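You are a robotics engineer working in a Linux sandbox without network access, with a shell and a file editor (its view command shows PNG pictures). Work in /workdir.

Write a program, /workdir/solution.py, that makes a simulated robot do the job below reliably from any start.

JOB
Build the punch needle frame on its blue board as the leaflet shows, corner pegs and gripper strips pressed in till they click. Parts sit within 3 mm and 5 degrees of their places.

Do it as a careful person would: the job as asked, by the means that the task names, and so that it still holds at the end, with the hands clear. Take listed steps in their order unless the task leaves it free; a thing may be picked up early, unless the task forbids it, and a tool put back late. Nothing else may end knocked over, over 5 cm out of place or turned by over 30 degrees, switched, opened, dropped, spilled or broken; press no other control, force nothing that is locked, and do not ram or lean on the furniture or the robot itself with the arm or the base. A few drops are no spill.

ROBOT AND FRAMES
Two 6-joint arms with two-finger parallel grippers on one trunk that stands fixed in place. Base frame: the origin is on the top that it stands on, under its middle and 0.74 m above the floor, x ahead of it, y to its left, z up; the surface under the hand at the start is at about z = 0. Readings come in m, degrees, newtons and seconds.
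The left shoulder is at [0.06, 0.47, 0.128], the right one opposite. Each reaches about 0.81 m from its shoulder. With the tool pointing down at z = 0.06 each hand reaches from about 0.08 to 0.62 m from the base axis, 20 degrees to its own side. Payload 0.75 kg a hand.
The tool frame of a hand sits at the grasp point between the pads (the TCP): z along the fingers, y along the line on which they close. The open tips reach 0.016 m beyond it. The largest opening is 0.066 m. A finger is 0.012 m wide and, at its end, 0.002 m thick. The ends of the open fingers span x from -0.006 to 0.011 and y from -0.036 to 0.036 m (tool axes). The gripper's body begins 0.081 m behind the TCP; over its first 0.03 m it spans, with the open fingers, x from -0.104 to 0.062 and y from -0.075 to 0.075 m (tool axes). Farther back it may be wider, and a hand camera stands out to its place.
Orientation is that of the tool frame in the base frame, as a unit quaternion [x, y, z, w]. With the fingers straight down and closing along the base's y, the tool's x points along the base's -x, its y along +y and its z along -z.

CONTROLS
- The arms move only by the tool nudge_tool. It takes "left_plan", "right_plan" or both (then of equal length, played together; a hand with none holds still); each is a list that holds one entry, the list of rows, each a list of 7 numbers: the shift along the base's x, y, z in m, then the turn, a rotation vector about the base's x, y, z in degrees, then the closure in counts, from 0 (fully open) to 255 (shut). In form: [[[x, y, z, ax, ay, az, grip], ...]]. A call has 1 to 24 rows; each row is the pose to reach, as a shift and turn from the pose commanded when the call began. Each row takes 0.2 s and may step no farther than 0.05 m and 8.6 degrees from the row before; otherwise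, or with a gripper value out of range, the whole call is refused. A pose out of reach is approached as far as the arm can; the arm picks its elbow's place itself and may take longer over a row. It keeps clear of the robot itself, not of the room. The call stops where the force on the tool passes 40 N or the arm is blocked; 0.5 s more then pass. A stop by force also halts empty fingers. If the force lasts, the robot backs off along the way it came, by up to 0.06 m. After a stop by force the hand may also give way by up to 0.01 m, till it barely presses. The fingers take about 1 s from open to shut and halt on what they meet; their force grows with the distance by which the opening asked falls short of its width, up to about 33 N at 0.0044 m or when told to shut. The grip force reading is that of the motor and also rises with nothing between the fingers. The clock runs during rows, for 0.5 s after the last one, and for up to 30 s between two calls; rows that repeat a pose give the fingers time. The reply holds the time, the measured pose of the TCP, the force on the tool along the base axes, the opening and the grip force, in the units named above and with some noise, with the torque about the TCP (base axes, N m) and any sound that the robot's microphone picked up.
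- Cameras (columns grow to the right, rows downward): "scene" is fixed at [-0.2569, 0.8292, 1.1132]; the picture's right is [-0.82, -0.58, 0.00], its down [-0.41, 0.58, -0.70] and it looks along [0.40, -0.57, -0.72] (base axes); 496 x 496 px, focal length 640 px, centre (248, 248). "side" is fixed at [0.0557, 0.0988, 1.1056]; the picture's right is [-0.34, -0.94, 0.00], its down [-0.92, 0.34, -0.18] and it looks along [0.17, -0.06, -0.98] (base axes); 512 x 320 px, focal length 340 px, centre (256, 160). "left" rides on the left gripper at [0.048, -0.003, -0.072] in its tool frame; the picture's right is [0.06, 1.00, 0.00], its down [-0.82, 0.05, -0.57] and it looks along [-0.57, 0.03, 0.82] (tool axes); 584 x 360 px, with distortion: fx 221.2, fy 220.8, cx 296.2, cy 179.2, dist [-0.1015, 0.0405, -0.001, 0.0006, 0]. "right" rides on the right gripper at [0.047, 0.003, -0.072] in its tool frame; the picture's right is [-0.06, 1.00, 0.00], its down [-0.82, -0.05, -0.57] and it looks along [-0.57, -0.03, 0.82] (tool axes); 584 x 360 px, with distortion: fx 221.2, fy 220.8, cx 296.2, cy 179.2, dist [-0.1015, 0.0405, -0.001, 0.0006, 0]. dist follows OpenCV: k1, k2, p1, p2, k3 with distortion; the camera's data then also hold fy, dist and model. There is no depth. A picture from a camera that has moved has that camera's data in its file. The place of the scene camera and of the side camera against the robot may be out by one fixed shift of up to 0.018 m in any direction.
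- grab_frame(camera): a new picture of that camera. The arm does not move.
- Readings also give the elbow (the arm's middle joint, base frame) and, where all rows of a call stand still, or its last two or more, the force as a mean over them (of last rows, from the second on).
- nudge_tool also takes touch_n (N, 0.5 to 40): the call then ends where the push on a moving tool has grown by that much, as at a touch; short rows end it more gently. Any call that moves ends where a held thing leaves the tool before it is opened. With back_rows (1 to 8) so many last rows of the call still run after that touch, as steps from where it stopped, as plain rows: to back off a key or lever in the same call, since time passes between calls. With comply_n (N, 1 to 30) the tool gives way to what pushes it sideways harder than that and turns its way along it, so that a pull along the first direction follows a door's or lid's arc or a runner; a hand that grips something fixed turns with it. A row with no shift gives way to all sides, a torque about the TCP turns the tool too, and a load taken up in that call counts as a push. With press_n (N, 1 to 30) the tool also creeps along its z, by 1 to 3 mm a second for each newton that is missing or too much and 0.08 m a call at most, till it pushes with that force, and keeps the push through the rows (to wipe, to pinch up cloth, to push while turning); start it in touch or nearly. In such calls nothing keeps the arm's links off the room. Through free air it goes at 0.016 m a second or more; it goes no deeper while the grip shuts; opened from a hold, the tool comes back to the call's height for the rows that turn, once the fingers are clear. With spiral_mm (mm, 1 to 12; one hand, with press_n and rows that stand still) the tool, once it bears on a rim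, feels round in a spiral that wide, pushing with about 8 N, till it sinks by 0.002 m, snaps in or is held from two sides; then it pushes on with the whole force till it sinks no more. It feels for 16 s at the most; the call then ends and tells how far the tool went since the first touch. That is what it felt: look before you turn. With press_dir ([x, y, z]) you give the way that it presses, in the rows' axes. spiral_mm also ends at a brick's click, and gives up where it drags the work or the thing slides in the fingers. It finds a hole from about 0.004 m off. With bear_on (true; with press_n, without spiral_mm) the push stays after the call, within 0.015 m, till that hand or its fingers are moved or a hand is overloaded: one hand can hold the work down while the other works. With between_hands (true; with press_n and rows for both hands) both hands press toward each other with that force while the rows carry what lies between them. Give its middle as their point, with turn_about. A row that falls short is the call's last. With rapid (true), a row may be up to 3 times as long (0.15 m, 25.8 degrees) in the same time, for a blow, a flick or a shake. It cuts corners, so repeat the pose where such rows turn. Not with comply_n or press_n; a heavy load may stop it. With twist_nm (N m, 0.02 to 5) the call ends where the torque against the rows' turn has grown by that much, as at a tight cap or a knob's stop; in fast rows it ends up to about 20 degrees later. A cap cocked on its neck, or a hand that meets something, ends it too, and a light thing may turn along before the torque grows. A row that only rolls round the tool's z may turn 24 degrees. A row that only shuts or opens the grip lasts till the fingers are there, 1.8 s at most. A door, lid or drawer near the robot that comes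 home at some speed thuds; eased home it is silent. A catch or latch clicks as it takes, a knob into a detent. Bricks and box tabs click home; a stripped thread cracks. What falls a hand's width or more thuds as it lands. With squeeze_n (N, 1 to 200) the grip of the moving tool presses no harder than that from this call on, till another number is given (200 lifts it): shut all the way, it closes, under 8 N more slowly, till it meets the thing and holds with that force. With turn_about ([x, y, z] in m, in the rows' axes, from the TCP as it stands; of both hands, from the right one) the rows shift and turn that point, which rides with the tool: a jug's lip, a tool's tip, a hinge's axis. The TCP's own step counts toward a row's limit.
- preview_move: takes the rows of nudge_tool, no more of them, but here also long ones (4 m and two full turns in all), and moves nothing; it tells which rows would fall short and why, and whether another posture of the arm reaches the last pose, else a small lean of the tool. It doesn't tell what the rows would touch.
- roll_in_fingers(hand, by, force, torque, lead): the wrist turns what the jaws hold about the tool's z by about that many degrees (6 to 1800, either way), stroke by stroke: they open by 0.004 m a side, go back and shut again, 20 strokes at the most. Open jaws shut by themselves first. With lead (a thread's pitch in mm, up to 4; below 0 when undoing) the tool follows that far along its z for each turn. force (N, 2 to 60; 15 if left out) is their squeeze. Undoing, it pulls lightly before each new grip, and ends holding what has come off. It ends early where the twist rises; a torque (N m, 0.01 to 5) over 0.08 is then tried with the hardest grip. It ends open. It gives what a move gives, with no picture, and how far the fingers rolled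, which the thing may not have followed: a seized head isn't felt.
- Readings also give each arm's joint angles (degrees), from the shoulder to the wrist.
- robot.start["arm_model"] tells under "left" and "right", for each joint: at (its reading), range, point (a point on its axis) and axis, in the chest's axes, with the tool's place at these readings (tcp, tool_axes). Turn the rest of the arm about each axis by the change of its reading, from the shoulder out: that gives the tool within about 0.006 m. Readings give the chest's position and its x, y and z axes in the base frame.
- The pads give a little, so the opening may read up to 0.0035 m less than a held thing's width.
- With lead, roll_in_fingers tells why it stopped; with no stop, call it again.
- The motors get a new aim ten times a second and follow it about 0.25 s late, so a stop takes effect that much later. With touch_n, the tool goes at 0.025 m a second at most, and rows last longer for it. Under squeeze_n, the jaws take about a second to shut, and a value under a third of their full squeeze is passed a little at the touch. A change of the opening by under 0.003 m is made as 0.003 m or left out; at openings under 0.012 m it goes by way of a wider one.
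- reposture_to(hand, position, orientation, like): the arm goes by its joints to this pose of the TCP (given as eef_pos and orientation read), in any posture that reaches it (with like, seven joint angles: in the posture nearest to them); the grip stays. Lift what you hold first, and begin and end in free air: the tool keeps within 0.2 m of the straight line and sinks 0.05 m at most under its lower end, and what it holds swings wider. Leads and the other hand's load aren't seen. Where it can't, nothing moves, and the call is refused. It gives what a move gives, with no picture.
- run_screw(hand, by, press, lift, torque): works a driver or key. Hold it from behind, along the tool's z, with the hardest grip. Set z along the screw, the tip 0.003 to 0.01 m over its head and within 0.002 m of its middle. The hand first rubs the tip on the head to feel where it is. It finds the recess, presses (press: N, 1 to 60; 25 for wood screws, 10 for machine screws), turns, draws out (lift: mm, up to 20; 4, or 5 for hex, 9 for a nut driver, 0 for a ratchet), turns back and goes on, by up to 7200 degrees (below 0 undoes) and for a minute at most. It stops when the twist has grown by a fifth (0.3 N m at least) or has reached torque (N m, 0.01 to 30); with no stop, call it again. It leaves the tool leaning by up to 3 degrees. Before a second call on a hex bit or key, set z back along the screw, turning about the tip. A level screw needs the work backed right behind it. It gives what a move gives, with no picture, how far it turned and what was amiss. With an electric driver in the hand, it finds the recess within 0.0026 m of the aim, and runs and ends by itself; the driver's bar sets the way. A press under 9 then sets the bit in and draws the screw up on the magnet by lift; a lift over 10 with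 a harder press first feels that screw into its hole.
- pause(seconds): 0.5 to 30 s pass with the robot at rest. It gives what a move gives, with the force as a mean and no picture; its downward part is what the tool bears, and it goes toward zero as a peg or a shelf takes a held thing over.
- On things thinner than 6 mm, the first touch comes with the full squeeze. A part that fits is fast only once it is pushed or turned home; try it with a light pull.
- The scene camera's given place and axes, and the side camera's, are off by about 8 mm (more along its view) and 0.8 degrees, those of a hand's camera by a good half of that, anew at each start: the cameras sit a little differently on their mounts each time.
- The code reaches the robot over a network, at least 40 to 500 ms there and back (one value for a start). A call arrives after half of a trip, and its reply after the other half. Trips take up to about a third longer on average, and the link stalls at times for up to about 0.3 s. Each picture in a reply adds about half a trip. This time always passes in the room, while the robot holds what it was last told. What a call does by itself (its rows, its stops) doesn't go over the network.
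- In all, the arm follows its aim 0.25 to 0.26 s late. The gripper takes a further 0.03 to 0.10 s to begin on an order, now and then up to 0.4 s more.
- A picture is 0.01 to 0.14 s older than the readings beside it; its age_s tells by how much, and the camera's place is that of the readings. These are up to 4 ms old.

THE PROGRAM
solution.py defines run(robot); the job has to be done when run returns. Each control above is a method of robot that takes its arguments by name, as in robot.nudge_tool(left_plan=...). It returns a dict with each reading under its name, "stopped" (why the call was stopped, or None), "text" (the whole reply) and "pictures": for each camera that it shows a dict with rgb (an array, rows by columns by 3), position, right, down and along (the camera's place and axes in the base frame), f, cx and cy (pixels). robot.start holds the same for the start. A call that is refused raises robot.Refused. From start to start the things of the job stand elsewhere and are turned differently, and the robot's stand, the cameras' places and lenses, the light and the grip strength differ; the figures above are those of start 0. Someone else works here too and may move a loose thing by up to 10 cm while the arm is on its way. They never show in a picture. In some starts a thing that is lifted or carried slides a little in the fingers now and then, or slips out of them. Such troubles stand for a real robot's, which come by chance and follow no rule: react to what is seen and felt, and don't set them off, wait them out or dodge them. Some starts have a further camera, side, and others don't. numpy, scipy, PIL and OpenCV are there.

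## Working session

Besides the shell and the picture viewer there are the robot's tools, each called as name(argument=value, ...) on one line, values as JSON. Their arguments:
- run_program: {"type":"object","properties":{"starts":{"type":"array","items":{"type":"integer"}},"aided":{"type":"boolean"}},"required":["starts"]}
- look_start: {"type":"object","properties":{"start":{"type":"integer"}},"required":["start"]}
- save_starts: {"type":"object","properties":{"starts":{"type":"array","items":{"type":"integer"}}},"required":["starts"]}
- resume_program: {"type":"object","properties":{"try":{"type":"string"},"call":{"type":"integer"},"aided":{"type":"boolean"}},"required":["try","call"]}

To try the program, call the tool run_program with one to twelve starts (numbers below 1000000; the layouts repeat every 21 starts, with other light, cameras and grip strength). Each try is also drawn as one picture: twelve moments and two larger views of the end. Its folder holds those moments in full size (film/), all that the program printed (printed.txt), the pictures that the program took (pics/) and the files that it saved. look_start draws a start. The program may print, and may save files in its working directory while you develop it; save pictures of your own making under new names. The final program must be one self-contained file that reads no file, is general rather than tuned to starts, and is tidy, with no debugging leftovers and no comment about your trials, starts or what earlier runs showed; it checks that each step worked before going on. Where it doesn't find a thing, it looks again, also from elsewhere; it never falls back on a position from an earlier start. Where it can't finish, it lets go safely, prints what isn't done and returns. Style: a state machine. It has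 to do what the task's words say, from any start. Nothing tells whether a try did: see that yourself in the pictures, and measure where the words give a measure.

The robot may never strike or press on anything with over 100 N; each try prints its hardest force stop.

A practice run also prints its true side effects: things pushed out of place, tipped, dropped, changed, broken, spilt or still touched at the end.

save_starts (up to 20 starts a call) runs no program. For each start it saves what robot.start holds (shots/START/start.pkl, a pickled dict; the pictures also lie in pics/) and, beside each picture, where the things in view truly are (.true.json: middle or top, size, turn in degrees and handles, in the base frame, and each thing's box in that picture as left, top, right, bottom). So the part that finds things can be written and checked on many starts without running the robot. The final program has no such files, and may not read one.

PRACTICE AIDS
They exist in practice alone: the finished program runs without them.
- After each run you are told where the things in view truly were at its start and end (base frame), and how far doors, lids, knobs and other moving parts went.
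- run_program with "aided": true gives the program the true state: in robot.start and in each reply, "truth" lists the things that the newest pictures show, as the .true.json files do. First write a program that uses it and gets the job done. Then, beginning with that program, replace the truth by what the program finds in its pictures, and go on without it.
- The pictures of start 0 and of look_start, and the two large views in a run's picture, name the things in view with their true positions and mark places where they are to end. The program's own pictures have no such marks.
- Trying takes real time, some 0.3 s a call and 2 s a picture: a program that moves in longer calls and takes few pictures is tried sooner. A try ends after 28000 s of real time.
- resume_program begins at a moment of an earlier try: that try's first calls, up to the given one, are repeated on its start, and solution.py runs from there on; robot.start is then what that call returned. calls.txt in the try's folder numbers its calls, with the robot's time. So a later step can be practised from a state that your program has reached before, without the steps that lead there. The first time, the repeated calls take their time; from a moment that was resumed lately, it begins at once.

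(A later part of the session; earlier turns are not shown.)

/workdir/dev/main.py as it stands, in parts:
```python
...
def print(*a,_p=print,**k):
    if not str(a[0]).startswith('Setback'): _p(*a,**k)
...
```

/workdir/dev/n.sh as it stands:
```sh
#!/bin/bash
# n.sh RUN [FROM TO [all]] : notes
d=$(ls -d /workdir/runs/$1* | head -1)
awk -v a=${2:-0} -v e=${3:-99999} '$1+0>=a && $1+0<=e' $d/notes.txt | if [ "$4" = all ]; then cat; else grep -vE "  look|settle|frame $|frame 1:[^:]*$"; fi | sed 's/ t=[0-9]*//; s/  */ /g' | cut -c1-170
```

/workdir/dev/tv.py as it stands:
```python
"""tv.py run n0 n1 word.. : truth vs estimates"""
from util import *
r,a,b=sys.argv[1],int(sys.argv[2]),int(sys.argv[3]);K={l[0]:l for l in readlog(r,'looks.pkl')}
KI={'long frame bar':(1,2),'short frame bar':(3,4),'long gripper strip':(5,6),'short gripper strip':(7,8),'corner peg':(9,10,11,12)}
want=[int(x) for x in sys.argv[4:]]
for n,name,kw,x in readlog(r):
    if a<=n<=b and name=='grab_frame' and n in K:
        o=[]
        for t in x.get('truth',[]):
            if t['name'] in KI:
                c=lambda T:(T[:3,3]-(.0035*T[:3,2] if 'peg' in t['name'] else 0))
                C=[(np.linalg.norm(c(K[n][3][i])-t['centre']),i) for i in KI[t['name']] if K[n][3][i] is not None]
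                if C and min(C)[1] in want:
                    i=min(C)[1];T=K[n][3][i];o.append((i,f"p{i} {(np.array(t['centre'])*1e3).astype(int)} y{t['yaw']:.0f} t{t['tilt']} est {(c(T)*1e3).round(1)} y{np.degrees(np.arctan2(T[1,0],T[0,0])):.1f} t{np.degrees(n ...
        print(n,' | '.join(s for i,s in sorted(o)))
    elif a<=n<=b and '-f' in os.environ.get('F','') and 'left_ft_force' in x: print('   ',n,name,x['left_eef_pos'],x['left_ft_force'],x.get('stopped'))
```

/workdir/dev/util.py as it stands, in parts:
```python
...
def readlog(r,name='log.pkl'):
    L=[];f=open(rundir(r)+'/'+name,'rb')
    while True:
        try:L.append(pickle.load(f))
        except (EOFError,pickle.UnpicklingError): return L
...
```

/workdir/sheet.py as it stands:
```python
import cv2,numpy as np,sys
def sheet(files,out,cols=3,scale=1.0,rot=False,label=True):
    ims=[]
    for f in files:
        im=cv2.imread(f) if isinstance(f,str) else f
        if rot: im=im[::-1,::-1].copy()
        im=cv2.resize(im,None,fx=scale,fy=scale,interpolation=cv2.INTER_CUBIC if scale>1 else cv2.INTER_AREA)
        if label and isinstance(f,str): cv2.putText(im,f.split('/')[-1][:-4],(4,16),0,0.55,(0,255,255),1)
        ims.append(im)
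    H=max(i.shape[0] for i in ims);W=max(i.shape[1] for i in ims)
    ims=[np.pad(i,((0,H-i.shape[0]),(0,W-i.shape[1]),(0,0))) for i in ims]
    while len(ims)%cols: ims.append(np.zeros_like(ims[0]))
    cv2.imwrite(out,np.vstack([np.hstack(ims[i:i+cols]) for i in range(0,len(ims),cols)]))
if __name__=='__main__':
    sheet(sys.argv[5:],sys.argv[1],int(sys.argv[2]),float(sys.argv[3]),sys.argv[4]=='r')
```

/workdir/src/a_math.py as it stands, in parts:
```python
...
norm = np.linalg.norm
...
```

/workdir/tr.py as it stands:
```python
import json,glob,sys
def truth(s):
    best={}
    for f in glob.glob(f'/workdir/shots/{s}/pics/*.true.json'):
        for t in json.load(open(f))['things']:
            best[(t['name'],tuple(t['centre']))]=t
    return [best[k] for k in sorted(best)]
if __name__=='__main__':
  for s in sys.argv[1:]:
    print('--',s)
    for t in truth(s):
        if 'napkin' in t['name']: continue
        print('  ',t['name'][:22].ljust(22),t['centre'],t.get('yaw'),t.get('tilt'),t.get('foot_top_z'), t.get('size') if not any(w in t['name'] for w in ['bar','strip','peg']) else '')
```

```bash
cd /workdir && dev/n.sh 034_start105 323 830 | grep -v ribbing; cd dev; python3 tv.py 034_start105 385 405 12 | cut -c1-100;  python3 tv.py 034_start105 465 490 9 12| cut -c1-200; python3 tv.py 034_start105 600 625 9 10 12| cut -c1-250
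```

```text
323 frame 1:[1.3 3. 4.9] 2:[0.4 0.6 0.2] gaps [[-0.3, 0.6, 0.2], [-0.4, -0.5, -0.4]] skew -0.0
323 PICK p12 [right c0.2 o26 g[ 4.8 0. -10. ] at]
336 take w6.4 [-0.6 -0. -1.1 -0. -0.1 -0. ] (8)
339 HAND_OVER p12 [left c1.8 o34 g[0. 0. 3.5] at[ 0.24 -0.07 0.09]]
357 take w16.2 [ 0.9 -0. 0.4 0. 0.1 0. ] (8)
366 FIT s6 p12 [left c0.7 o26 g[-0.7 0.1 3.7] at[0.23 0.04 0.03]]
385 sink True [[-0.9, 1.3, -4.1]] F[ 1. -1. 2.] (13)
393 ! nudge_tool snap 
394 push True -2.2/3/1 -1.9/4/4 -1.2/5/2 -3.3/5/1 -0.7/9/2 -2.4/11/1 -0.5/14/2 -5.1/14/5 0.0/-1/4 drift [-0.3 1.2]
399 frame 1:[0.4 0.5 0.2] 6:[0. 0.3 0. ]C
399 PICK p9 [right c0.6 o16 g[ 4.8 0. -10. ] at]
415 take w6.4 [ -0.6 -1.9 -0.3 -10. 0.2 0. ] (10)
418 HAND_OVER p9 [left c1.5 o34 g[0. 0. 3.5] at[ 0.24 -0.07 0.09]]
440 take w16.4 [-0.8 -0. -1. -0. -0.3 0. ] (12)
449 FIT s5 p9 [left c1.1 o24 g[1. 0.1 3. ] at[0.39 0.24 0.03]]
471 sink True [[-0.6, 0.6, -4.6]] F[ 2. -0. 5.] (15)
477 ! nudge_tool snap 
478 push True -0.6/5/1 -3.5/4/2 -2.6/6/2 -1.0/9/0 -1.7/14/1 -3.7/9/2 0.2/0/2 drift [-0.4 0.3]
483 frame 1:[0.4 0.5 0.2] 5:[0.2 0.1 0.1]C
483 PICK p10 [right c1.3 o16 g[ 4.7 0.8 -10. ] at]
497 take w6.6 [-0.7 -0. -1.1 -0. -0.3 -0. ] (9)
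500 HAND_OVER p10 [left c1.4 o34 g[0. 0. 3.5] at[ 0.24 -0.07 0.09]]
520 take w16.2 [-0.4 -0. -0.2 -0. -0.4 0. ] (11)
529 FIT s4 p10 [left c1.2 o26 g[0.9 0.2 3.3] at[0.22 0.24 0.03]]
545 sink False [[1.5, -1.5, 0.8]] F[-4. 5. 18.] (9)
558 sink False [[1.8, -2.4, 1.3]] F[-4. 5. 18.] (7)
571 sink False [[1.8, -1.0, -0.1]] F[-3. 5. 20.] (7)
588 sink False [[3.5, -2.5, 2.2]] F[-3. 5. 18.] (11)
605 sink True [[-1.0, 1.5, -4.9]] F[-0. 3. 2.] (11)
614 ! nudge_tool snap 
615 push True -1.9/7/2 -2.0/5/1 -1.9/6/1 -1.7/6/2 -1.1/10/2 -1.9/15/2 -0.4/18/2 -2.6/11/4 -2.3/21/1 0.0/1/2 drift [-1. 0.5]
620 frame 1:[0.2 0.4 0.1] 4:[0.2 0.3 0.2]C
620 PICK p11 [right c6.6 o36 g[0. 0. 3.5] at]
633 take w16.4 [ 19. 0. 15.3 115.9 -0. -137.7] (7)
636 SET_DOWN p11 [right c5.7 o36 g[0.4 0.1 2.7] at[ 0.23 -0.09 0.02]]
646 PICK p11 [right c0.1 o26 g[ 4.8 0. -10. ] at]
658 take w6.4 [ 0.5 0. -0.5 0. 0.3 -0. ] (9)
661 HAND_OVER p11 [left c0.7 o34 g[0. 0. 3.5] at[ 0.24 -0.07 0.09]]
679 take w16.2 [ 1.6 -0. -1. 0. 0.2 0. ] (8)
688 FIT s7 p11 [left c8.4 o36 g[-2.4 0. 1. ] at[0.39 0.04 0.03]]
710 sink False [[2.2, -1.8, 0.9]] F[-3. 3. 9.] (15)
729 sink True [[-0.1, 0.8, -4.3]] F[-5. 6. -0.] (13)
735 ! nudge_tool snap 
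736 push True -2.1/7/3 -0.2/6/2 -4.2/4/3 -2.6/9/3 -1.2/12/3 -4.3/9/1 0.3/0/3 drift [-0.5 0.5]
741 frame 1:[0.4 0.3 0.1] 7:[0.3 0.3 0.2]C
741 EXAMINE p5
746 EXAMINE p6
749 PICK p5 [right c6.1 o32 g[12. 0. 0.8] at]
760 take w12.4 [-0.8 0. -2.5 0. -0.2 0. ] (7)
763 SET_DOWN p5 [right c6.3 o32 g[10.6 0. -1. ] at[ 0.27 -0.03 0.01]]
772 PICK p5 [left c1.4 o32 g[0. 0. 0.8] at]
790 take w12.4 [-0.8 0. 0.5 0. -0.2 0. ] (13)
793 FIT s8 p5 [left c0.8 o32 g[ 0.9 -0. 1.6] at[0.22 0.14 0.03]]
810 sink False [[0.6, -0.8, -1.5], [-0.5, -0.9, -2.5]] F[-2. 5. 5.] (5)
825 sink False [[0.7, -0.6, -1.6], [-0.1, -0.6, -2.7]] F[-3. 4. 12.] (9)
385 p12 [220  42  45] y-141 t1 est [227.4  41.2  44.9] y46.2 t1.1
399 p12 [220  43  29] y-144 t0 est [227.3  42.2  28.2] y-0.0 t0.1
405 p12 [220  43  29] y-144 t0 est [227.3  42.2  28.2] y-0.0 t0.1
471 p9 [376 245  43] y75 t1 est [383.1 244.1  44.5] y-134.7 t2.2 | p12 [220  42  29] y-144 t0 est [227.2  42.2  28.2] y-0.0 t0.1
483 p9 [375 245  29] y76 t1 est [382.6 245.3  28.4] y0.0 t0.2 | p12 [220  42  29] y-144 t0 est [226.7  41.9  28.2] y-0.0 t0.1
488 p9 [375 245  29] y76 t1 est [382.7 245.3  28.4] y0.0 t0.3 | p12 [220  42  29] y-144 t0 est [227.   41.7  28.3] y-0.0 t0.1
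605 p9 [375 245  29] y76 t0 est [382.7 245.2  28.4] y0.0 t0.3 | p10 [215 241  44] y-178 t4 est [223.6 241.1  45.5] y-13.0 t4.4 | p12 [220  42  29] y-143 t0 est [227.2  41.8  28.4] y-0.0 t0.1
620 p9 [375 245  29] y76 t0 est [381.9 245.5  28.4] y0.0 t0.3 | p10 [215 242  29] y-178 t1 est [222.3 241.4  30.2] y-0.0 t1.0 | p12 [220  42  29] y-144 t0 est [227.1  41.5  28.4] y-0.0 t0.1
```

```bash
cd /workdir/dev && python3 - <<'EOF'
from util import *
last={}
for n,name,kw,x in readlog('034_start105'):
    for t in x.get('truth',[]) if n>390 else []:
        if 'peg' in t['name'] and .02<t['centre'][2]<.036 and t['centre'][1]>0:
            k=(t['centre'][0]>.3,t['centre'][1]>.14)
            if last.get(k)!=t['centre'][2]: print(n,k,t['centre'],t['tilt']);last[k]=t['centre'][2]
EOF
python3 tv.py 034_start105 785 900 1 2 5 | cut -c1-250; ./n.sh 034_start105 825 1070 | cut -c1-100
```

```text
391 (False, False) [0.22, 0.042, 0.034] 1
392 (False, False) [0.22, 0.042, 0.033] 1
393 (False, False) [0.22, 0.042, 0.028] 0
394 (False, False) [0.22, 0.043, 0.029] 0
469 (False, False) [0.22, 0.042, 0.028] 0
470 (False, False) [0.22, 0.042, 0.029] 0
475 (True, True) [0.376, 0.245, 0.035] 1
476 (True, True) [0.376, 0.245, 0.033] 1
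477 (True, True) [0.376, 0.245, 0.03] 1
479 (True, True) [0.375, 0.245, 0.029] 1
611 (False, True) [0.215, 0.241, 0.034] 3
612 (False, True) [0.215, 0.241, 0.033] 3
613 (False, True) [0.215, 0.242, 0.031] 3
614 (False, True) [0.215, 0.242, 0.029] 2
733 (True, False) [0.38, 0.046, 0.035] 1
734 (True, False) [0.38, 0.046, 0.034] 1
735 (True, False) [0.38, 0.046, 0.03] 1
736 (True, True) [0.375, 0.246, 0.03] 0
737 (True, False) [0.38, 0.046, 0.029] 1
737 (True, True) [0.374, 0.246, 0.029] 0
966 (False, True) [0.216, 0.239, 0.03] 0
967 (False, True) [0.216, 0.239, 0.029] 0
978 (False, True) [0.216, 0.237, 0.03] 0
978 (False, False) [0.224, 0.037, 0.03] 0
1262 (False, True) [0.217, 0.233, 0.031] 0
1267 (False, True) [0.216, 0.233, 0.03] 0
1278 (False, True) [0.217, 0.234, 0.031] 0
1374 (False, True) [0.217, 0.231, 0.03] 0
1377 (False, True) [0.217, 0.231, 0.031] 0
1390 (False, False) [0.23, 0.03, 0.031] 0
1663 (True, False) [0.393, 0.039, 0.03] 0
1663 (True, True) [0.377, 0.238, 0.03] 0
793 p1 [377 146  20] y-89 t0 est [384.  146.   19.9] y91.8 t0.2 | p2 [217 142  20] y-88 t0 est [224.  141.7  20. ] y-88.3 t0.1 | p5 [259 -33  69] y0 t0 est [266.  -33.2  67.3] y0.0 t0.8
796 p1 [377 146  20] y-89 t0 est [384.  146.1  19.8] y91.8 t0.2 | p2 [217 142  20] y-88 t0 est [224.  141.7  20. ] y-88.3 t0.1 | p5 [220  72  69] y92 t1 est [227.7  71.7  67.1] y91.8 t0.3
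799 p1 [377 146  20] y-89 t0 est [384.  146.   19.8] y91.8 t0.2 | p2 [217 142  20] y-88 t0 est [224.  141.7  20. ] y-88.3 t0.1 | p5 [214 192  69] y91 t1 est [221.  191.   67.3] y91.4 t0.5
802 p1 [377 146  20] y-89 t0 est [384.  146.   19.8] y91.8 t0.3 | p2 [217 142  20] y-88 t0 est [224.  141.6  20. ] y-88.4 t0.1 | p5 [216 144  63] y91 t1 est [223.4 143.6  61. ] y91.5 t0.7
805 p1 [377 146  20] y-89 t0 est [384.  146.   19.7] y91.8 t0.3 | p2 [217 142  20] y-88 t0 est [224.  141.6  20. ] y-88.4 t0.1 | p5 [218 141  46] y92 t1 est [224.5 140.3  43.7] y91.9 t0.2
810 p1 [377 146  20] y-88 t0 est [384.1 146.   19.7] y91.8 t0.3 | p2 [218 141  20] y-88 t0 est [224.  141.6  20. ] y-88.4 t0.1 | p5 [218 140  37] y91 t1 est [224.5 140.   35.7] y91.1 t0.6
813 p1 [377 146  20] y-88 t0 est [384.1 146.   19.7] y91.8 t0.3 | p2 [218 141  20] y-88 t0 est [224.1 141.6  20. ] y-88.4 t0.1 | p5 [217 141  55] y92 t0 est [224.3 141.4  54.2] y91.7 t0.7
816 p1 [377 146  20] y-88 t0 est [384.1 146.   19.7] y91.7 t0.3 | p2 [218 141  20] y-88 t0 est [224.1 141.6  20. ] y-88.4 t0.1 | p5 [218 141  43] y92 t0 est [224.7 142.1  42.5] y91.7 t0.8
825 p1 [378 146  20] y-88 t0 est [384.2 145.9  19.7] y91.7 t0.3 | p2 [218 140  20] y-88 t0 est [224.1 141.5  20. ] y-88.4 t0.0 | p5 [218 139  36] y91 t1 est [224.7 140.1  35.8] y91.3 t0.6
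828 p1 [378 146  20] y-88 t0 est [384.2 145.9  19.6] y91.7 t0.4 | p2 [218 140  20] y-88 t0 est [224.1 141.5  20. ] y-88.4 t0.0 | p5 [219 139  55] y91 t1 est [225.3 140.5  54.5] y91.4 t0.4
831 p1 [378 146  20] y-88 t0 est [384.2 145.9  19.6] y91.7 t0.4 | p2 [218 140  20] y-88 t0 est [224.2 141.5  20. ] y-88.4 t0.0 | p5 [217 141  41] y91 t0 est [223.5 141.9  40.4] y91.4 t0.5
839 p1 [378 146  20] y-88 t0 est [384.3 145.9  19.6] y91.8 t0.4 | p2 [218 138  20] y-88 t0 est [224.2 141.4  20.1] y-88.4 t0.0 | p5 [218 137  36] y92 t0 est [224.7 139.   35.6] y91.6 t1.2
842 p1 [378 146  20] y-88 t0 est [384.3 145.8  19.6] y91.8 t0.4 | p2 [218 138  20] y-88 t0 est [224.2 141.3  20.1] y-88.3 t0.0 | p5 [219 140  55] y91 t1 est [225.2 142.2  54.2] y91.1 t0.4
845 p1 [378 146  20] y-88 t0 est [384.3 145.8  19.6] y91.8 t0.4 | p2 [218 138  20] y-88 t0 est [224.2 141.3  20.1] y-88.3 t0.0 | p5 [219 138  43] y92 t1 est [224.8 140.4  42.3] y91.9 t0.4
860 p1 [378 146  20] y-88 t0 est [384.4 145.8  19.6] y91.8 t0.4 | p2 [218 139  20] y-88 t0 est [224.3 141.2  20.1] y-88.3 t0.0 | p5 [218 139  36] y92 t0 est [224.4 141.   35.8] y91.8 t0.7
863 p1 [378 146  20] y-88 t0 est [384.4 145.8  19.6] y91.8 t0.4 | p2 [218 140  20] y-88 t0 est [224.3 141.2  20.1] y-88.3 t0.0 | p5 [218 139  56] y91 t0 est [224.9 140.3  55.4] y91.5 t0.3
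866 p1 [378 146  20] y-88 t0 est [384.4 145.8  19.6] y91.8 t0.4 | p2 [218 140  20] y-88 t0 est [224.3 141.2  20.1] y-88.3 t0.0 | p5 [218 139  42] y91 t1 est [224.  140.6  41.7] y91.4 t0.5
872 p1 [378 145  20] y-88 t0 est [384.4 145.8  19.6] y91.8 t0.4 | p2 [218 138  20] y-88 t0 est [224.3 141.2  20.1] y-88.3 t0.0 | p5 [218 138  36] y92 t0 est [224.7 139.5  35.7] y91.7 t1.2
875 p1 [378 145  20] y-88 t0 est [384.4 145.8  19.6] y91.8 t0.4 | p2 [218 138  20] y-88 t0 est [224.3 141.2  20.1] y-88.3 t0.0 | p5 [220 138  56] y92 t2 est [225.9 139.6  55.8] y91.7 t0.5
878 p1 [378 145  20] y-88 t0 est [384.4 145.8  19.5] y91.8 t0.4 | p2 [218 138  20] y-88 t0 est [224.3 141.1  20.1] y-88.3 t0.0 | p5 [218 139  42] y91 t1 est [224.2 140.9  42. ] y91.6 t0.2
886 p1 [379 145  20] y-88 t0 est [384.5 145.7  19.5] y91.8 t0.5 | p2 [219 139  20] y-88 t0 est [224.4 141.1  20.1] y-88.3 t0.0 | p5 [219 139  36] y91 t0 est [225.  140.2  35.6] y91.5 t1.0
889 p1 [379 145  20] y-88 t0 est [384.6 145.7  19.5] y91.8 t0.5 | p2 [219 139  20] y-88 t0 est [224.4 141.1  20.1] y-88.3 t0.0 | p5 [220 139  53] y92 t1 est [225.7 140.6  53. ] y92.0 t0.3
892 p1 [379 145  20] y-88 t0 est [384.6 145.7  19.5] y91.8 t0.5 | p2 [219 139  20] y-88 t0 est [224.5 141.1  20.1] y-88.3 t0.0 | p5 [218 140  44] y91 t1 est [223.6 140.9  43.5] y91.3 t0.2
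825 sink False [[0.7, -0.6, -1.6], [-0.1, -0.6, -2.7]] F[-3. 4. 12.] (9)
839 sink False [[-0.1, -1.8, -0.9], [0.2, -1.8, -3.3]] F[-3. 8. 13.] (8)
860 sink False [[-0.7, 0.5, -1.0], [-0.2, 0.5, -2.5]] F[-2. 4. 14.] (15)
872 sink False [[-0.4, -1.2, -0.7], [-0.2, -1.1, -3.2]] F[-4. 9. 13.] (6)
886 sink False [[0.2, -0.1, -1.1], [-0.2, -0.1, -3.1]] F[-2. 2. 14.] (8)
903 sink False [[0.0, 0.1, -1.0], [-0.7, 0.1, -3.1]] F[-2. 5. 14.] (11)
922 sink False [[-0.1, 0.3, -1.0], [-0.4, 0.3, -2.5]] F[-3. 4. 16.] (13)
925 SETBACK the long strip didn't find its way in
925 RECOVER
930 FIT s8 p5 [left c4.2 o32 g[-1.1 -0. -0.5] at[0.23 0.14 0.03]]
948 sink False [[0.3, -3.1, -1.7], [1.3, -3.1, 1.0]] F[-4. 3. 15.] (6)
969 sink False [[0.1, 0.3, -0.6], [-0.2, 0.3, -3.4]] F[-1. 2. 16.] (15)
982 sink False [[-0.4, -1.6, -1.0], [0.1, -1.6, -3.0]] F[-2. 5. 12.] (7)
994 sink False [[-0.2, -0.4, -0.7], [0.5, -0.4, -2.8]] F[-4. 7. 13.] (6)
1011 sink False [[-0.3, -0.1, -0.2], [0.1, -0.0, -2.7]] F[-3. 4. 14.] (11)
1032 sink False [[-1.0, -0.6, -0.8], [-0.3, -0.6, -3.1]] F[-1. 2. 16.] (15)
1044 sink False [[-0.5, -1.2, -0.4], [-0.1, -1.1, -3.2]] F[-3. 8. 13.] (6)
1057 sink False [[-0.5, -1.3, -0.8], [0.0, -1.3, -2.5]] F[-1. 2. 12.] (7)
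1060 SETBACK the long strip didn't find its way in
1060 RECOVER
1065 FIT s8 p5 [left c5.7 o32 g[ 0.2 0. -0.6] at[0.23 0.14 0.03]]
```

```bash
cd /workdir/dev && ./n.sh 034_start105 520 606 all | cut -c1-130; python3 tv.py 034_start105 529 606 1 2 3 4 10 | cut -c1-330
```

```text
520 take w16.2 [-0.4 -0. -0.2 -0. -0.4 0. ] (11)
524 look r 0:1.00 6:0.91 5:1.00 3:0.89 12:0.96 1:0.95 2:0.96 10h:0.86
526 look l 0:0.95 6:1.00 7:0.89 10h:0.89 5:0.98 8:0.86
529 frame 1:[0.2 0.5 0.2]
529 FIT s4 p10 [left c1.2 o26 g[0.9 0.2 3.3] at[0.22 0.24 0.03]]
533 look l 10h:0.90 0:1.00 2:0.95 4:0.92
536 look l 10h:0.86 0:1.00 2:1.00 4:0.98
540 settle 0.22 (4)
545 look l 10h:0.89 0:1.00 2:0.96 4:1.00
545 sink False [[1.5, -1.5, 0.8]] F[-4. 5. 18.] (9)
548 look l 10h:0.91 0:1.00 2:1.00 4:0.94
551 look l 10h:0.85 0:1.00 2:1.00 4:1.00
553 settle 0.34 (2)
558 look l 10h:0.92 0:1.00 2:0.97 4:0.94
558 sink False [[1.8, -2.4, 1.3]] F[-4. 5. 18.] (7)
561 look l 10h:0.86 0:1.00 2:1.00 4:0.93
564 look l 10h:0.84 0:1.00 2:1.00 4:0.98
566 settle 0.29 (2)
571 look l 10h:0.76 0:1.00 2:0.93 4:0.96
571 sink False [[1.8, -1.0, -0.1]] F[-3. 5. 20.] (7)
574 look l 10h:0.78 0:1.00 2:1.00 4:0.90
577 look l 10h:0.76 0:1.00 2:1.00 4:0.92
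583 settle 0.38 (6)
588 look l 0:1.00 2:0.97 10h:0.81 4:0.93
588 sink False [[3.5, -2.5, 2.2]] F[-3. 5. 18.] (11)
591 look l 10h:0.87 0:1.00 2:0.98 4:1.00
594 look l 10h:0.80 0:1.00 2:1.00 4:0.95
600 settle 0.34 (6)
605 look l 10h:0.74 0:1.00 2:0.98 4:0.96
605 sink True [[-1.0, 1.5, -4.9]] F[-0. 3. 2.] (11)
533 p1 [378 145  20] y-89 t0 est [385.  145.3  19.9] y91.5 t0.2 | p2 [218 142  20] y-89 t0 est [225.1 141.8  19.9] y-88.8 t0.1 | p3 [300  44  20] y1 t0 est [307.3  43.4  19.7] y-178.7 t0.1 | p4 [295 244  20] y1 t0 est [302.5 243.5  19.9] y-178.7 t0.2 | p10 [217 243  74] y-180 t2 est [224.3 242.7  73.7] y-13.7 t1.0
536 p1 [378 145  20] y-89 t0 est [385.  145.3  19.9] y91.5 t0.1 | p2 [218 142  20] y-89 t0 est [225.  141.9  19.9] y-88.8 t0.1 | p3 [300  44  20] y1 t0 est [307.3  43.4  19.7] y-178.7 t0.1 | p4 [295 244  20] y1 t0 est [302.5 243.5  19.9] y-178.7 t0.2 | p10 [215 242  55] y-180 t1 est [222.  241.2  55. ] y-13.6 t0.6
545 p1 [378 145  20] y-89 t0 est [385.  145.3  19.9] y91.5 t0.1 | p2 [218 142  20] y-89 t0 est [225.  141.9  19.9] y-88.7 t0.1 | p3 [300  44  20] y1 t0 est [307.3  43.4  19.7] y-178.7 t0.1 | p4 [295 243  20] y1 t0 est [302.5 243.5  19.9] y-178.7 t0.2 | p10 [217 239  49] y-180 t1 est [223.9 238.2  49.9] y-13.9 t1.1
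548 p1 [378 145  20] y-89 t0 est [385.  145.3  19.9] y91.5 t0.1 | p2 [218 142  20] y-89 t0 est [225.  141.9  19.9] y-88.7 t0.1 | p3 [300  44  20] y1 t0 est [307.3  43.4  19.7] y-178.7 t0.1 | p4 [295 243  20] y1 t0 est [302.5 243.5  19.9] y-178.7 t0.2 | p10 [215 241  65] y-179 t1 est [222.9 240.1  65.3] y-13.5 t0.5
551 p1 [378 145  20] y-89 t0 est [385.  145.3  19.9] y91.5 t0.1 | p2 [218 142  20] y-89 t0 est [225.  141.9  19.9] y-88.7 t0.1 | p3 [300  44  20] y1 t0 est [307.3  43.5  19.7] y-178.7 t0.1 | p4 [295 243  20] y1 t0 est [302.5 243.5  19.9] y-178.7 t0.2 | p10 [214 240  54] y-180 t1 est [221.7 239.6  54.6] y-13.8 t0.3
558 p1 [378 145  20] y-89 t0 est [385.  145.3  19.9] y91.5 t0.1 | p2 [218 142  20] y-89 t0 est [225.  141.9  19.9] y-88.7 t0.1 | p3 [300  44  20] y1 t0 est [307.3  43.4  19.7] y-178.7 t0.1 | p4 [296 243  20] y1 t0 est [302.5 243.5  19.8] y-178.7 t0.2 | p10 [217 238  49] y-180 t1 est [224.2 237.5  50.1] y-13.7 t0.9
561 p1 [378 145  20] y-89 t0 est [385.  145.3  19.9] y91.5 t0.1 | p2 [218 142  20] y-89 t0 est [225.  141.9  19.9] y-88.7 t0.1 | p3 [300  44  20] y1 t0 est [307.3  43.4  19.7] y-178.7 t0.1 | p4 [296 243  20] y1 t0 est [302.5 243.5  19.8] y-178.7 t0.2 | p10 [216 240  65] y-179 t0 est [223.4 239.9  66. ] y-13.6 t0.4
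564 p1 [378 145  20] y-89 t0 est [385.  145.3  19.9] y91.5 t0.1 | p2 [218 142  20] y-89 t0 est [225.  141.9  19.9] y-88.7 t0.1 | p3 [300  44  20] y1 t0 est [307.3  43.4  19.7] y-178.7 t0.1 | p4 [296 243  20] y1 t0 est [302.5 243.4  19.8] y-178.6 t0.2 | p10 [213 242  52] y-179 t1 est [220.9 241.4  53.2] y-13.8 t0.4
571 p1 [378 145  20] y-89 t0 est [385.  145.3  19.9] y91.5 t0.1 | p2 [218 142  20] y-89 t0 est [225.  141.8  19.9] y-88.7 t0.1 | p3 [300  43  20] y1 t0 est [307.3  43.4  19.7] y-178.7 t0.1 | p4 [296 243  20] y1 t0 est [302.5 243.5  19.8] y-178.6 t0.2 | p10 [216 239  49] y-179 t3 est [224.1 238.6  49.2] y-13.8 t1.3
574 p1 [378 145  20] y-89 t0 est [385.  145.3  19.9] y91.5 t0.1 | p2 [218 142  20] y-89 t0 est [225.  141.8  19.9] y-88.7 t0.1 | p3 [300  43  20] y1 t0 est [307.3  43.4  19.7] y-178.7 t0.1 | p4 [296 243  20] y1 t0 est [302.5 243.5  19.8] y-178.6 t0.2 | p10 [214 240  66] y-179 t2 est [222.  239.6  66.1] y-13.9 t0.2
577 p1 [378 145  20] y-89 t0 est [385.  145.3  19.9] y91.5 t0.1 | p2 [218 142  20] y-89 t0 est [225.  141.8  19.9] y-88.7 t0.1 | p3 [300  43  20] y1 t0 est [307.3  43.4  19.7] y-178.7 t0.1 | p4 [296 243  20] y1 t0 est [302.5 243.4  19.8] y-178.6 t0.2 | p10 [215 241  54] y-179 t2 est [223.1 240.8  56.2] y-13.5 t2.7
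588 p1 [378 145  20] y-89 t0 est [385.  145.3  19.9] y91.5 t0.1 | p2 [218 141  20] y-89 t0 est [225.  141.8  19.9] y-88.7 t0.1 | p3 [300  43  20] y1 t0 est [307.3  43.4  19.7] y-178.7 t0.1 | p4 [296 243  20] y1 t0 est [302.5 243.4  19.8] y-178.6 t0.2 | p10 [219 237  49] y-179 t4 est [226.9 236.9  51.3] y-13.3 t4.1
591 p1 [378 145  20] y-89 t0 est [385.  145.3  19.9] y91.5 t0.1 | p2 [218 141  20] y-89 t0 est [225.  141.8  19.9] y-88.7 t0.1 | p3 [300  43  20] y1 t0 est [307.3  43.4  19.7] y-178.7 t0.1 | p4 [295 243  20] y1 t0 est [302.9 243.6  19.7] y-178.3 t3.0 | p10 [214 240  63] y-179 t0 est [221.7 240.   65.4] y-13.6 t0.5
594 p1 [378 145  20] y-89 t0 est [385.  145.3  19.9] y91.5 t0.1 | p2 [218 141  20] y-89 t0 est [225.  141.8  19.9] y-88.7 t0.1 | p3 [300  43  20] y1 t0 est [307.3  43.4  19.7] y-178.7 t0.1 | p4 [295 243  20] y1 t0 est [302.9 243.7  19.2] y-178.2 t2.9 | p10 [215 241  55] y-179 t3 est [223.2 241.1  57.1] y-13.7 t3.1
605 p1 [377 145  20] y-88 t0 est [385.  145.3  19.9] y91.5 t0.1 | p2 [217 142  20] y-88 t0 est [224.9 141.7  19.9] y-88.7 t0.1 | p3 [300  43  20] y1 t0 est [307.3  43.4  19.7] y-178.7 t0.1 | p4 [294 243  20] y1 t0 est [303.  243.4  19.9] y-178.4 t1.2 | p10 [215 241  44] y-178 t4 est [223.6 241.1  45.5] y-13.0 t4.4
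```

```bash
cd /workdir/dev && ./n.sh 034_start110 344 402 all | cut -c1-130; ./n.sh 034_start110 560 740 all | grep -v settle| cut -c1-130 | awk '$1<630 || $1>700'; python3 tv.py 034_start110 360 402 9 | cut -c1-330;python3 tv.py 034_start110 570 740 12 | cut -c1-330
```

```text
344 look l 0:0.98 1:0.98 2:0.98 4:0.92
344 frame 1:[0. 0.5 0.1] 2:[0.3 0.2 0. ] gaps [[0.4, 0.2, -0.1], [0.1, 0.2, 0.1]] skew -0.1
344 PICK p9 [right c0.1 o26 g[ 4.8 0. -10. ] at]
349 look r 0:0.98 6:0.93 5:0.97 7:0.97 10:0.91 9:0.92 11:0.89
353 look r 0:0.98 6:0.96 5:0.90 9:0.87 10:0.94 7:0.96
354 settle 0.61 (1)
357 settle 1.72 (2)
359 take w6.7 [ 0.4 -0. -1. -0. -0.3 -0. ] (10)
362 look r 0:0.98 6:0.94 5:0.96 10:0.94 7:1.00 9h:1.00 11:0.87
362 frame 1:[0. 0.5 0.1]
362 HAND_OVER p9 [left c1.1 o34 g[0. 0. 3.5] at[ 0.29 -0.07 0.09]]
365 look r 9h:0.91 0:1.00 8:0.94 6:0.95 1:0.96 2:0.90 3:0.96
370 look l 9h:0.94 0:0.92 6:0.93 5:0.88 7:1.00 10:0.85 12:0.95
374 look l 9h:0.85 0:0.95 6:1.00 5:0.89 7:0.96 10:0.96 12:0.91
375 settle 0.15 (1)
376 settle 0.94 (0)
378 take w16.1 [ 1.2 -0. -1.1 0. 0.3 0. ] (8)
382 look r 0:1.00 8:0.93 6:0.98 3:0.95 2:0.96 9h:0.81
384 look l 9h:0.81 0:1.00 6:1.00 5:0.92 7:0.94 12:0.90 10:1.00 11:0.93
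387 frame 1:[0.2 0.3 0.2]
387 SET_DOWN p9 [left c15.9 o36 g[-2. -0.1 -0.3] at[ 0.22 -0. 0.03]]
391 look l 8:1.00 6:1.00 1:0.97 2:0.96 9h:0.94 4:1.00 3:0.87
392 settle 1.13 (0)
397 look l 8:0.95 0:1.00 6:1.00 3:0.83 1:0.94 2:0.87 4:1.00 9:0.13
397 SETBACK the peg is not where it was
397 RECOVER
399 frame 1:[0.1 0.3 0.1]
399 CHECK p9
402 look l 8:1.00 0:1.00 6:0.95 3:0.96 1:0.97 2:0.98 4:0.94 9:0.71
402 frame 1:[0. 0.3 0.1]
402 PICK p11 [right c0.2 o26 g[ 4.8 0. -10. ] at]
564 take w6.4 [ 0.1 1.9 -0. 10. -0.2 0. ] (13)
567 look r 0:1.00 6:1.00 5:1.00 12h:0.97
567 frame 1:[0.4 0.5 0.1]
567 HAND_OVER p12 [left c1.0 o34 g[0. 0. 3.5] at[ 0.29 -0.07 0.09]]
570 look r 12h:0.89 0:1.00 8:0.97 3:0.90 2:0.95 1:0.91 9:0.77
575 look l 12h:0.91 0:0.94 6:0.90 5:0.94 7:0.91
579 look l 12h:0.72 0:0.96 6:1.00 5:0.89 7:0.99
583 take w16.3 [ 0.4 -0. -0.5 -0. -0.1 0. ] (8)
587 look r 0:1.00 6:0.91 8:0.92 3:0.84 2:0.86 1:0.89 12h:0.86 9:0.72
589 look l 12h:0.97 0:0.95 6:1.00 5:0.88 7:0.92
592 frame 1:[0.4 0.6 0.1]
592 SET_DOWN p12 [left c16.3 o36 g[-0.9 -0.1 0.5] at[0.11 0. 0.03]]
595 look l 12h:0.79
601 look l 12:0.08
601 SETBACK the peg is not where it was
601 RECOVER
603 frame 1:[0.4 0.6 0.1]
603 CHECK p12
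607 look l 0:1.00 8:0.99 3:0.93 1:0.99 2:0.97 9:0.88 12:0.59
610 look l 0:1.00 8:0.85 6:0.98 3:0.93 1:0.96 2:1.00 4:0.95 10:1.00 9:0.78 12:0.87
610 frame 1:[0.7 0.4 0.2]
610 PICK p9 [right c10.8 o36 g[4.8 0. 7. ] at]
616 look r 0:1.00 8:0.93 3:0.82 1:0.81 9:0.59 12:0.10
616 SETBACK the peg is not where it was
616 RECOVER
620 frame 1:[0.8 0.3 0.2]
620 CHECK p9
625 look l 0:1.00 8:0.91 1:1.00 2:0.96 3:0.92 11:0.93 9:0.91
625 frame 1:[1.1 0.2 0.2]
625 PICK p9 [right c2.1 o26 g[ 2.8 0. -10. ] at]
629 look r 8:0.91 0:1.00 3:0.85 1:0.99 11:1.00 2:0.98 9:1.00
701 push True -0.7/6/1 -4.3/5/3 -2.5/10/2 -1.4/12/3 -0.6/15/0 -5.3/16/6 0.1/0/3 drift [-0.6 1.1]
706 look l 8:0.96 0:1.00 5:0.91 1:0.92 3:0.99 9:0.96 12:0.26
706 frame 1:[2.7 1.4 0.3] 6:[0.8 2.2 2.1]C
706 CHECK p12
710 look l 0:1.00 8:0.94 9:0.95 1:1.00 11:0.92 2:0.95 3:0.93 12:0.68
710 frame 1:[2.5 1.3 0.3]
710 PICK p12 [right c20.3 o36 g[ 4.5 -1.6 7. ] at]
717 look r 0:1.00 6:0.96 8:0.91 5:0.91 1:1.00 3:0.83 11:1.00 7:0.84 2:0.92 12:0.32
717 SETBACK the peg is not where it was
717 RECOVER
719 frame 1:[2.5 1.3 0.3]
719 CHECK p12
725 look l 0:1.00 8:0.96 9:0.95 3:0.91 1:0.98 2:0.98 12:0.67
725 frame 1:[2.5 1.2 0.3]
725 PICK p12 [right c14.2 o36 g[4.8 0. 7. ] at]
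731 look r 0:1.00 8:0.95 9:0.97 3:0.87 1:0.94 11:0.90 2:0.87 12:0.33
731 SETBACK the peg is not where it was
731 RECOVER
733 frame 1:[2.4 1.2 0.3]
733 CHECK p12
739 look l 0:1.00 8:0.95 9:0.86 3:0.91 1:0.99 11:0.93 2:0.99 12:0.76
739 frame 1:[2.4 1.2 0.3]
739 PICK p12 [right c12.5 o36 g[4.8 0. 7. ] at]
362 p9 [ 330 -278   70] y-159 t88 est [ 329.6 -276.3   70.9] y124.6 t88.5
365 p9 [290 -73  91] y-108 t43 est [289.2 -70.7  91.1] y90.1 t43.5
370 p9 [289 -73  89] y-108 t44 est [288.5 -71.6  88.8] y90.3 t43.9
374 p9 [289 -73  88] y-108 t44 est [288.2 -71.5  88. ] y90.2 t43.9
382 p9 [289 -74  88] y-108 t44 est [287.9 -72.5  87.6] y90.2 t40.1
384 p9 [289 -74  88] y-108 t44 est [288.1 -69.6  89.1] y90.3 t44.4
391 p9 [223   0  59] y-17 t40 est [220.2   1.1  60.4] y179.9 t39.9
397 p9 [216   0  16] y-49 t77 est [219.9   0.8  27.3] y-179.9 t40.1
402 p9 [216   0  16] y-49 t77 est [218.    0.2  30.3] y-176.3 t37.3
570 p12 [293 -73  91] y-125 t45 est [292.4 -70.5  91.7] y89.8 t45.4
575 p12 [295 -72  92] y-125 t45 est [293.7 -69.8  92.1] y89.6 t45.1
579 p12 [295 -72  92] y-125 t45 est [293.9 -69.7  92.1] y89.7 t45.1
587 p12 [296 -72  92] y-125 t45 est [294.6 -70.1  92.7] y89.7 t47.2
589 p12 [296 -72  92] y-125 t45 est [294.7 -67.8  93.6] y89.7 t45.3
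595 p12 [109   0  50] y153 t40 est [109.2   0.7  51.5] y-0.4 t40.5
601 p12 [119   0   9] y95 t90 est [111.8   1.9  19.2] y0.4 t40.2
607 p12 [119   0   9] y95 t90 est [111.8   1.9  19.2] y0.4 t40.2
610 p12 [119   0   9] y95 t90 est [113.8  -0.2  21.8] y-0.1 t42.2
616 p12 [119   0   9] y95 t90 est [113.8  -0.3  21.8] y-0.1 t42.2
625 p12 [119   0   9] y95 t90 est [113.8  -0.3  21.8] y-0.1 t42.2
629 p12 [119   0   9] y95 t90 est [113.8  -0.3  21.8] y-0.1 t42.2
633 p12 [119   0   9] y95 t90 est [113.8  -0.3  21.8] y-0.1 t42.2
642 p12 [119   0   9] y95 t90 est [113.8  -0.3  21.8] y-0.1 t42.2
646 p12 [119   0   9] y95 t90 est [113.8  -0.3  21.8] y-0.1 t42.2
651 p12 [119   0   9] y95 t90 est [113.8  -0.3  21.8] y-0.1 t42.2
655 p12 [119   0   9] y95 t90 est [113.8  -0.3  21.8] y-0.1 t42.2
662 p12 [119   0   9] y95 t90 est [113.8  -0.3  21.8] y-0.1 t42.2
664 p12 [119   0   9] y95 t90 est [113.8  -0.3  21.8] y-0.1 t42.2
670 p12 [119   0   9] y95 t90 est [113.8  -0.3  21.8] y-0.1 t42.2
673 p12 [119   0   9] y95 t90 est [113.8  -0.3  21.8] y-0.1 t42.2
679 p12 [119   0   9] y95 t90 est [113.8  -0.3  21.8] y-0.1 t42.2
682 p12 [119   0   9] y95 t90 est [113.8  -0.3  21.8] y-0.1 t42.2
685 p12 [119   0   9] y95 t90 est [113.8  -0.3  21.8] y-0.1 t42.2
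694 p12 [119   0   9] y95 t90 est [113.8  -0.3  21.8] y-0.1 t42.2
706 p12 [119   0   9] y95 t90 est [113.8  -0.3  21.8] y-0.1 t42.2
710 p12 [119   0   9] y95 t90 est [113.6  -0.5  20.8] y-1.3 t41.9
717 p12 [119   0   9] y95 t90 est [113.7  -0.6  20.8] y-1.3 t41.9
725 p12 [119   0   9] y95 t90 est [114.8  -0.4  23.9] y0.3 t46.4
731 p12 [119   0   9] y95 t90 est [114.8  -0.4  24. ] y0.3 t46.4
739 p12 [119   0   9] y95 t90 est [116.2  -0.5  26.8] y0.5 t52.2
```

```bash
cd /workdir/dev && cat > mv.py <<'EOF'
"""mv.py RUNPREFIX: jumps of things that no hand is near (truth)"""
from util import *
for d in sorted(x for p in sys.argv[1:] for x in glob.glob(f'/workdir/runs/{p}*')):
    known=[];o=[];heard=set()
    for n,name,kw,x in readlog(d):
        heard.add(x.get('heard'))
        if 'left_eef_pos' in x: H=np.array([x['left_eef_pos'],x['right_eef_pos']]);tt=x['t']
        if name=='start': known=[[t['name'],np.array(t['centre'])] for t in x.get('truth',[])];continue
        if n>150: continue
        for t in x.get('truth',[]):
            c=np.array(t['centre']);K=[k for k in known if k[0]==t['name']]
            if not K: continue
            k=min(K,key=lambda k:np.linalg.norm(k[1]-c));j=np.linalg.norm(k[1]-c)
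            if j>.008 and abs(c[2]-k[1][2])<.01 and c[2]<.025 and np.linalg.norm(H-c,axis=1).min()>.03: o.append(f"n{n} t{tt:.0f} {t['name']} {k[1]}->{c} hand {np.linalg.norm(H-k[1],axis=1).min():.2f}")
            if j>.008 and abs(c[2]-k[1][2])<.01 or j<.008: k[1]=c
    print(d.split('/')[-1],heard,o[:3])
EOF
python3 mv.py 033 034 029 030
```

```text
029_start30 {None} []
030_start30 {None, 'snap'} []
033_start105 {None} []
033_start106 {None, 'snap'} ['n53 t108 long frame bar [0.327 0.031 0.02 ]->[0.328 0.124 0.02 ] hand 0.06', 'n147 t250 long frame bar [0.377 0.124 0.025]->[0.217 0.125 0.02 ] hand 0.01', 'n148 t251 long frame bar [0.377 0.124 0.024]->[0.217 0.125 0.02 ] hand 0.01']
033_start108 {None} ['n125 t189 short frame bar [0.379 0.312 0.02 ]->[0.307 0.285 0.02 ] hand 0.26']
033_start110 {None} ['n140 t213 short frame bar [0.382 0.335 0.02 ]->[0.307 0.335 0.02 ] hand 0.29']
034_start105 {None, 'snap'} []
034_start108 {None, 'snap'} ['n147 t224 short frame bar [0.378 0.312 0.02 ]->[0.307 0.285 0.02 ] hand 0.26']
034_start110 {None, 'snap'} []
034_start112 {None, 'snap'} ['n129 t200 long frame bar [0.214 0.136 0.025]->[0.375 0.136 0.02 ] hand 0.02', 'n130 t202 long frame bar [0.214 0.136 0.024]->[0.375 0.136 0.02 ] hand 0.02', 'n131 t202 long frame bar [0.214 0.136 0.024]->[0.375 0.136 0.02 ] hand 0.02']
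```

```bash
cd /workdir/dev && ./n.sh 034_start112 150 330 all | cut -c1-150 | grep -v "look"; python3 tv.py 034_start112 185 262 1 2 3 | cut -c1-230
```

```text
157 frame 0:[0. 0. 0.] 1:[0.4 1.1 0.1]
157 PICK p3 [left c0.2 o48 g[ 0. 0. -3.] at]
169 settle 1.50 (4)
171 settle 0.42 (1)
173 take w29.4 [ 0.1 0. -1.2 0. -0.2 0. ] (12)
176 frame 1:[0.4 1.1 0.1]
176 FIT s3 p3 [left c0.1 o48 g[ 0.4 -0.1 -3.8] at[0.29 0.03 0.02]]
200 settle 1.66 (8)
201 SETBACK the short bar didn't go between the walls of the notches
201 RECOVER
206 frame 1:[0.4 1.1 0.1]
206 FIT s3 p3 [left c0.1 o48 g[ 0.5 -0. -3.7] at[0.29 0.03 0.02]]
227 settle 3.77 (8)
228 SETBACK the short bar didn't go between the walls of the notches
228 RECOVER
233 frame 1:[0.6 1. 0.1]
233 FIT s2 p3 [left c0.1 o48 g[ 0.4 -0. -4. ] at[0.29 0.23 0.02]]
254 settle 1.20 (8)
260 GAUGE s2
265 frame 1:[4.9 6.7 4.2] 2:[ 5.9 0.6 11.3] gaps [[-6.5, 0.3, -10.8], [-5.4, -0.6, -11.6]] skew -0.6
265 NUDGE s2
276 settle 0.61 (0)
281 GAUGE s2
286 frame 1:[1.7 3.4 4.5] 2:[0.3 0.5 0. ] gaps [[-0.1, 0.3, 0.2], [-0.5, -0.5, -0.2]] skew -0.1
286 PICK p4 [left c0.2 o48 g[ 0. 0. -3.] at]
297 settle 0.11 (4)
298 settle 0.86 (0)
300 take w29.4 [-0.2 0. -0.5 0. -0.1 0. ] (11)
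303 frame 1:[1.7 3.4 4.5]
303 FIT s3 p4 [left c0.1 o48 g[ 0.1 -0. -3.5] at[0.29 0.03 0.02]]
326 settle 2.08 (8)
327 SETBACK the short bar didn't go between the walls of the notches
327 RECOVER
185 p1 [375 136  20] y90 t0 est [369.  133.2  20. ] y89.8 t0.2 | p2 [214 136  20] y-90 t0 est [208.1 134.3  20. ] y-90.3 t0.0 | p3 [345  36  75] y179 t1 est [339.1  33.8  76. ] y179.3 t0.2
188 p1 [375 136  20] y90 t0 est [369.  133.2  20. ] y89.8 t0.2 | p2 [214 136  20] y-90 t0 est [208.1 134.3  20. ] y-90.3 t0.0 | p3 [291  36  62] y180 t1 est [285.3  33.6  62.4] y179.6 t1.0
191 p1 [375 136  20] y90 t0 est [369.  133.2  20. ] y89.8 t0.2 | p2 [214 136  20] y-90 t0 est [208.1 134.3  20. ] y-90.3 t0.0 | p3 [289  37  55] y180 t10 est [283.2  35.3  55.3] y179.7 t9.8
206 p1 [375 134  20] y90 t0 est [369.  130.4  20. ] y89.8 t0.2 | p2 [215 134  20] y-90 t0 est [208.1 131.5  20. ] y-90.3 t0.0 | p3 [290  29  73] y180 t1 est [284.1  26.9  73.4] y179.7 t0.7
209 p1 [375 134  20] y90 t0 est [369.5 131.   20. ] y89.9 t0.2 | p2 [215 134  20] y-90 t0 est [208.6 131.9  20. ] y-90.1 t0.0 | p3 [221  32  74] y179 t0 est [214.8  30.6  74.1] y179.4 t0.5
212 p1 [375 134  20] y90 t0 est [369.2 132.2  20. ] y90.1 t0.2 | p2 [215 134  20] y-90 t0 est [208.6 131.9  20. ] y-90.1 t0.0 | p3 [343  31  74] y180 t0 est [337.   29.5  74.1] y179.8 t0.6
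215 p1 [375 134  20] y90 t0 est [369.2 132.2  20. ] y90.1 t0.2 | p2 [215 134  20] y-90 t0 est [208.7 131.9  20. ] y-90.1 t0.0 | p3 [294  33  65] y-180 t1 est [287.9  31.3  64.9] y-180.0 t1.0
218 p1 [375 134  20] y90 t0 est [369.2 132.2  20. ] y90.1 t0.2 | p2 [215 134  20] y-90 t0 est [208.7 131.9  20. ] y-90.1 t0.0 | p3 [288  36  52] y180 t11 est [282.1  33.4  52.5] y179.8 t10.5
233 p1 [376 131  20] y90 t0 est [369.2 129.6  20. ] y90.1 t0.2 | p2 [216 129  20] y-90 t0 est [208.7 129.3  20. ] y-90.1 t0.0 | p3 [291  27  75] y180 t1 est [285.2  25.5  75.7] y179.9 t0.8
236 p1 [376 131  20] y90 t0 est [370. 128.  20.] y90.2 t0.2 | p2 [216 129  20] y-90 t0 est [209.6 127.2  20. ] y-90.1 t0.0 | p3 [219 228  72] y180 t0 est [213.2 226.1  72.8] y179.9 t0.4
239 p1 [376 131  20] y90 t0 est [370.1 129.   20. ] y90.5 t0.2 | p2 [216 129  20] y-90 t0 est [209.6 127.3  20. ] y-90.0 t0.1 | p3 [344 230  73] y-180 t0 est [338.3 228.4  73.6] y-179.8 t0.2
242 p1 [376 131  20] y90 t0 est [370.1 129.   20. ] y90.5 t0.2 | p2 [216 129  20] y-90 t0 est [209.6 127.3  20. ] y-90.0 t0.1 | p3 [294 231  65] y-179 t1 est [288.6 229.2  66.7] y-179.5 t0.7
245 p1 [376 131  20] y90 t0 est [370.1 129.   20. ] y90.5 t0.2 | p2 [216 129  20] y-90 t0 est [209.7 127.2  20. ] y-90.1 t0.1 | p3 [289 226  53] y-180 t10 est [282.9 224.4  54.7] y-180.0 t10.0
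260 p1 [376 133  20] y91 t0 est [370.1 132.7  20. ] y90.7 t0.2 | p2 [216 132  20] y-90 t0 est [209.8 130.7  20. ] y-89.8 t0.1 | p3 [290 232  32] y-180 t0 est [284.7 230.9  33. ] y-179.6 t0.4
```

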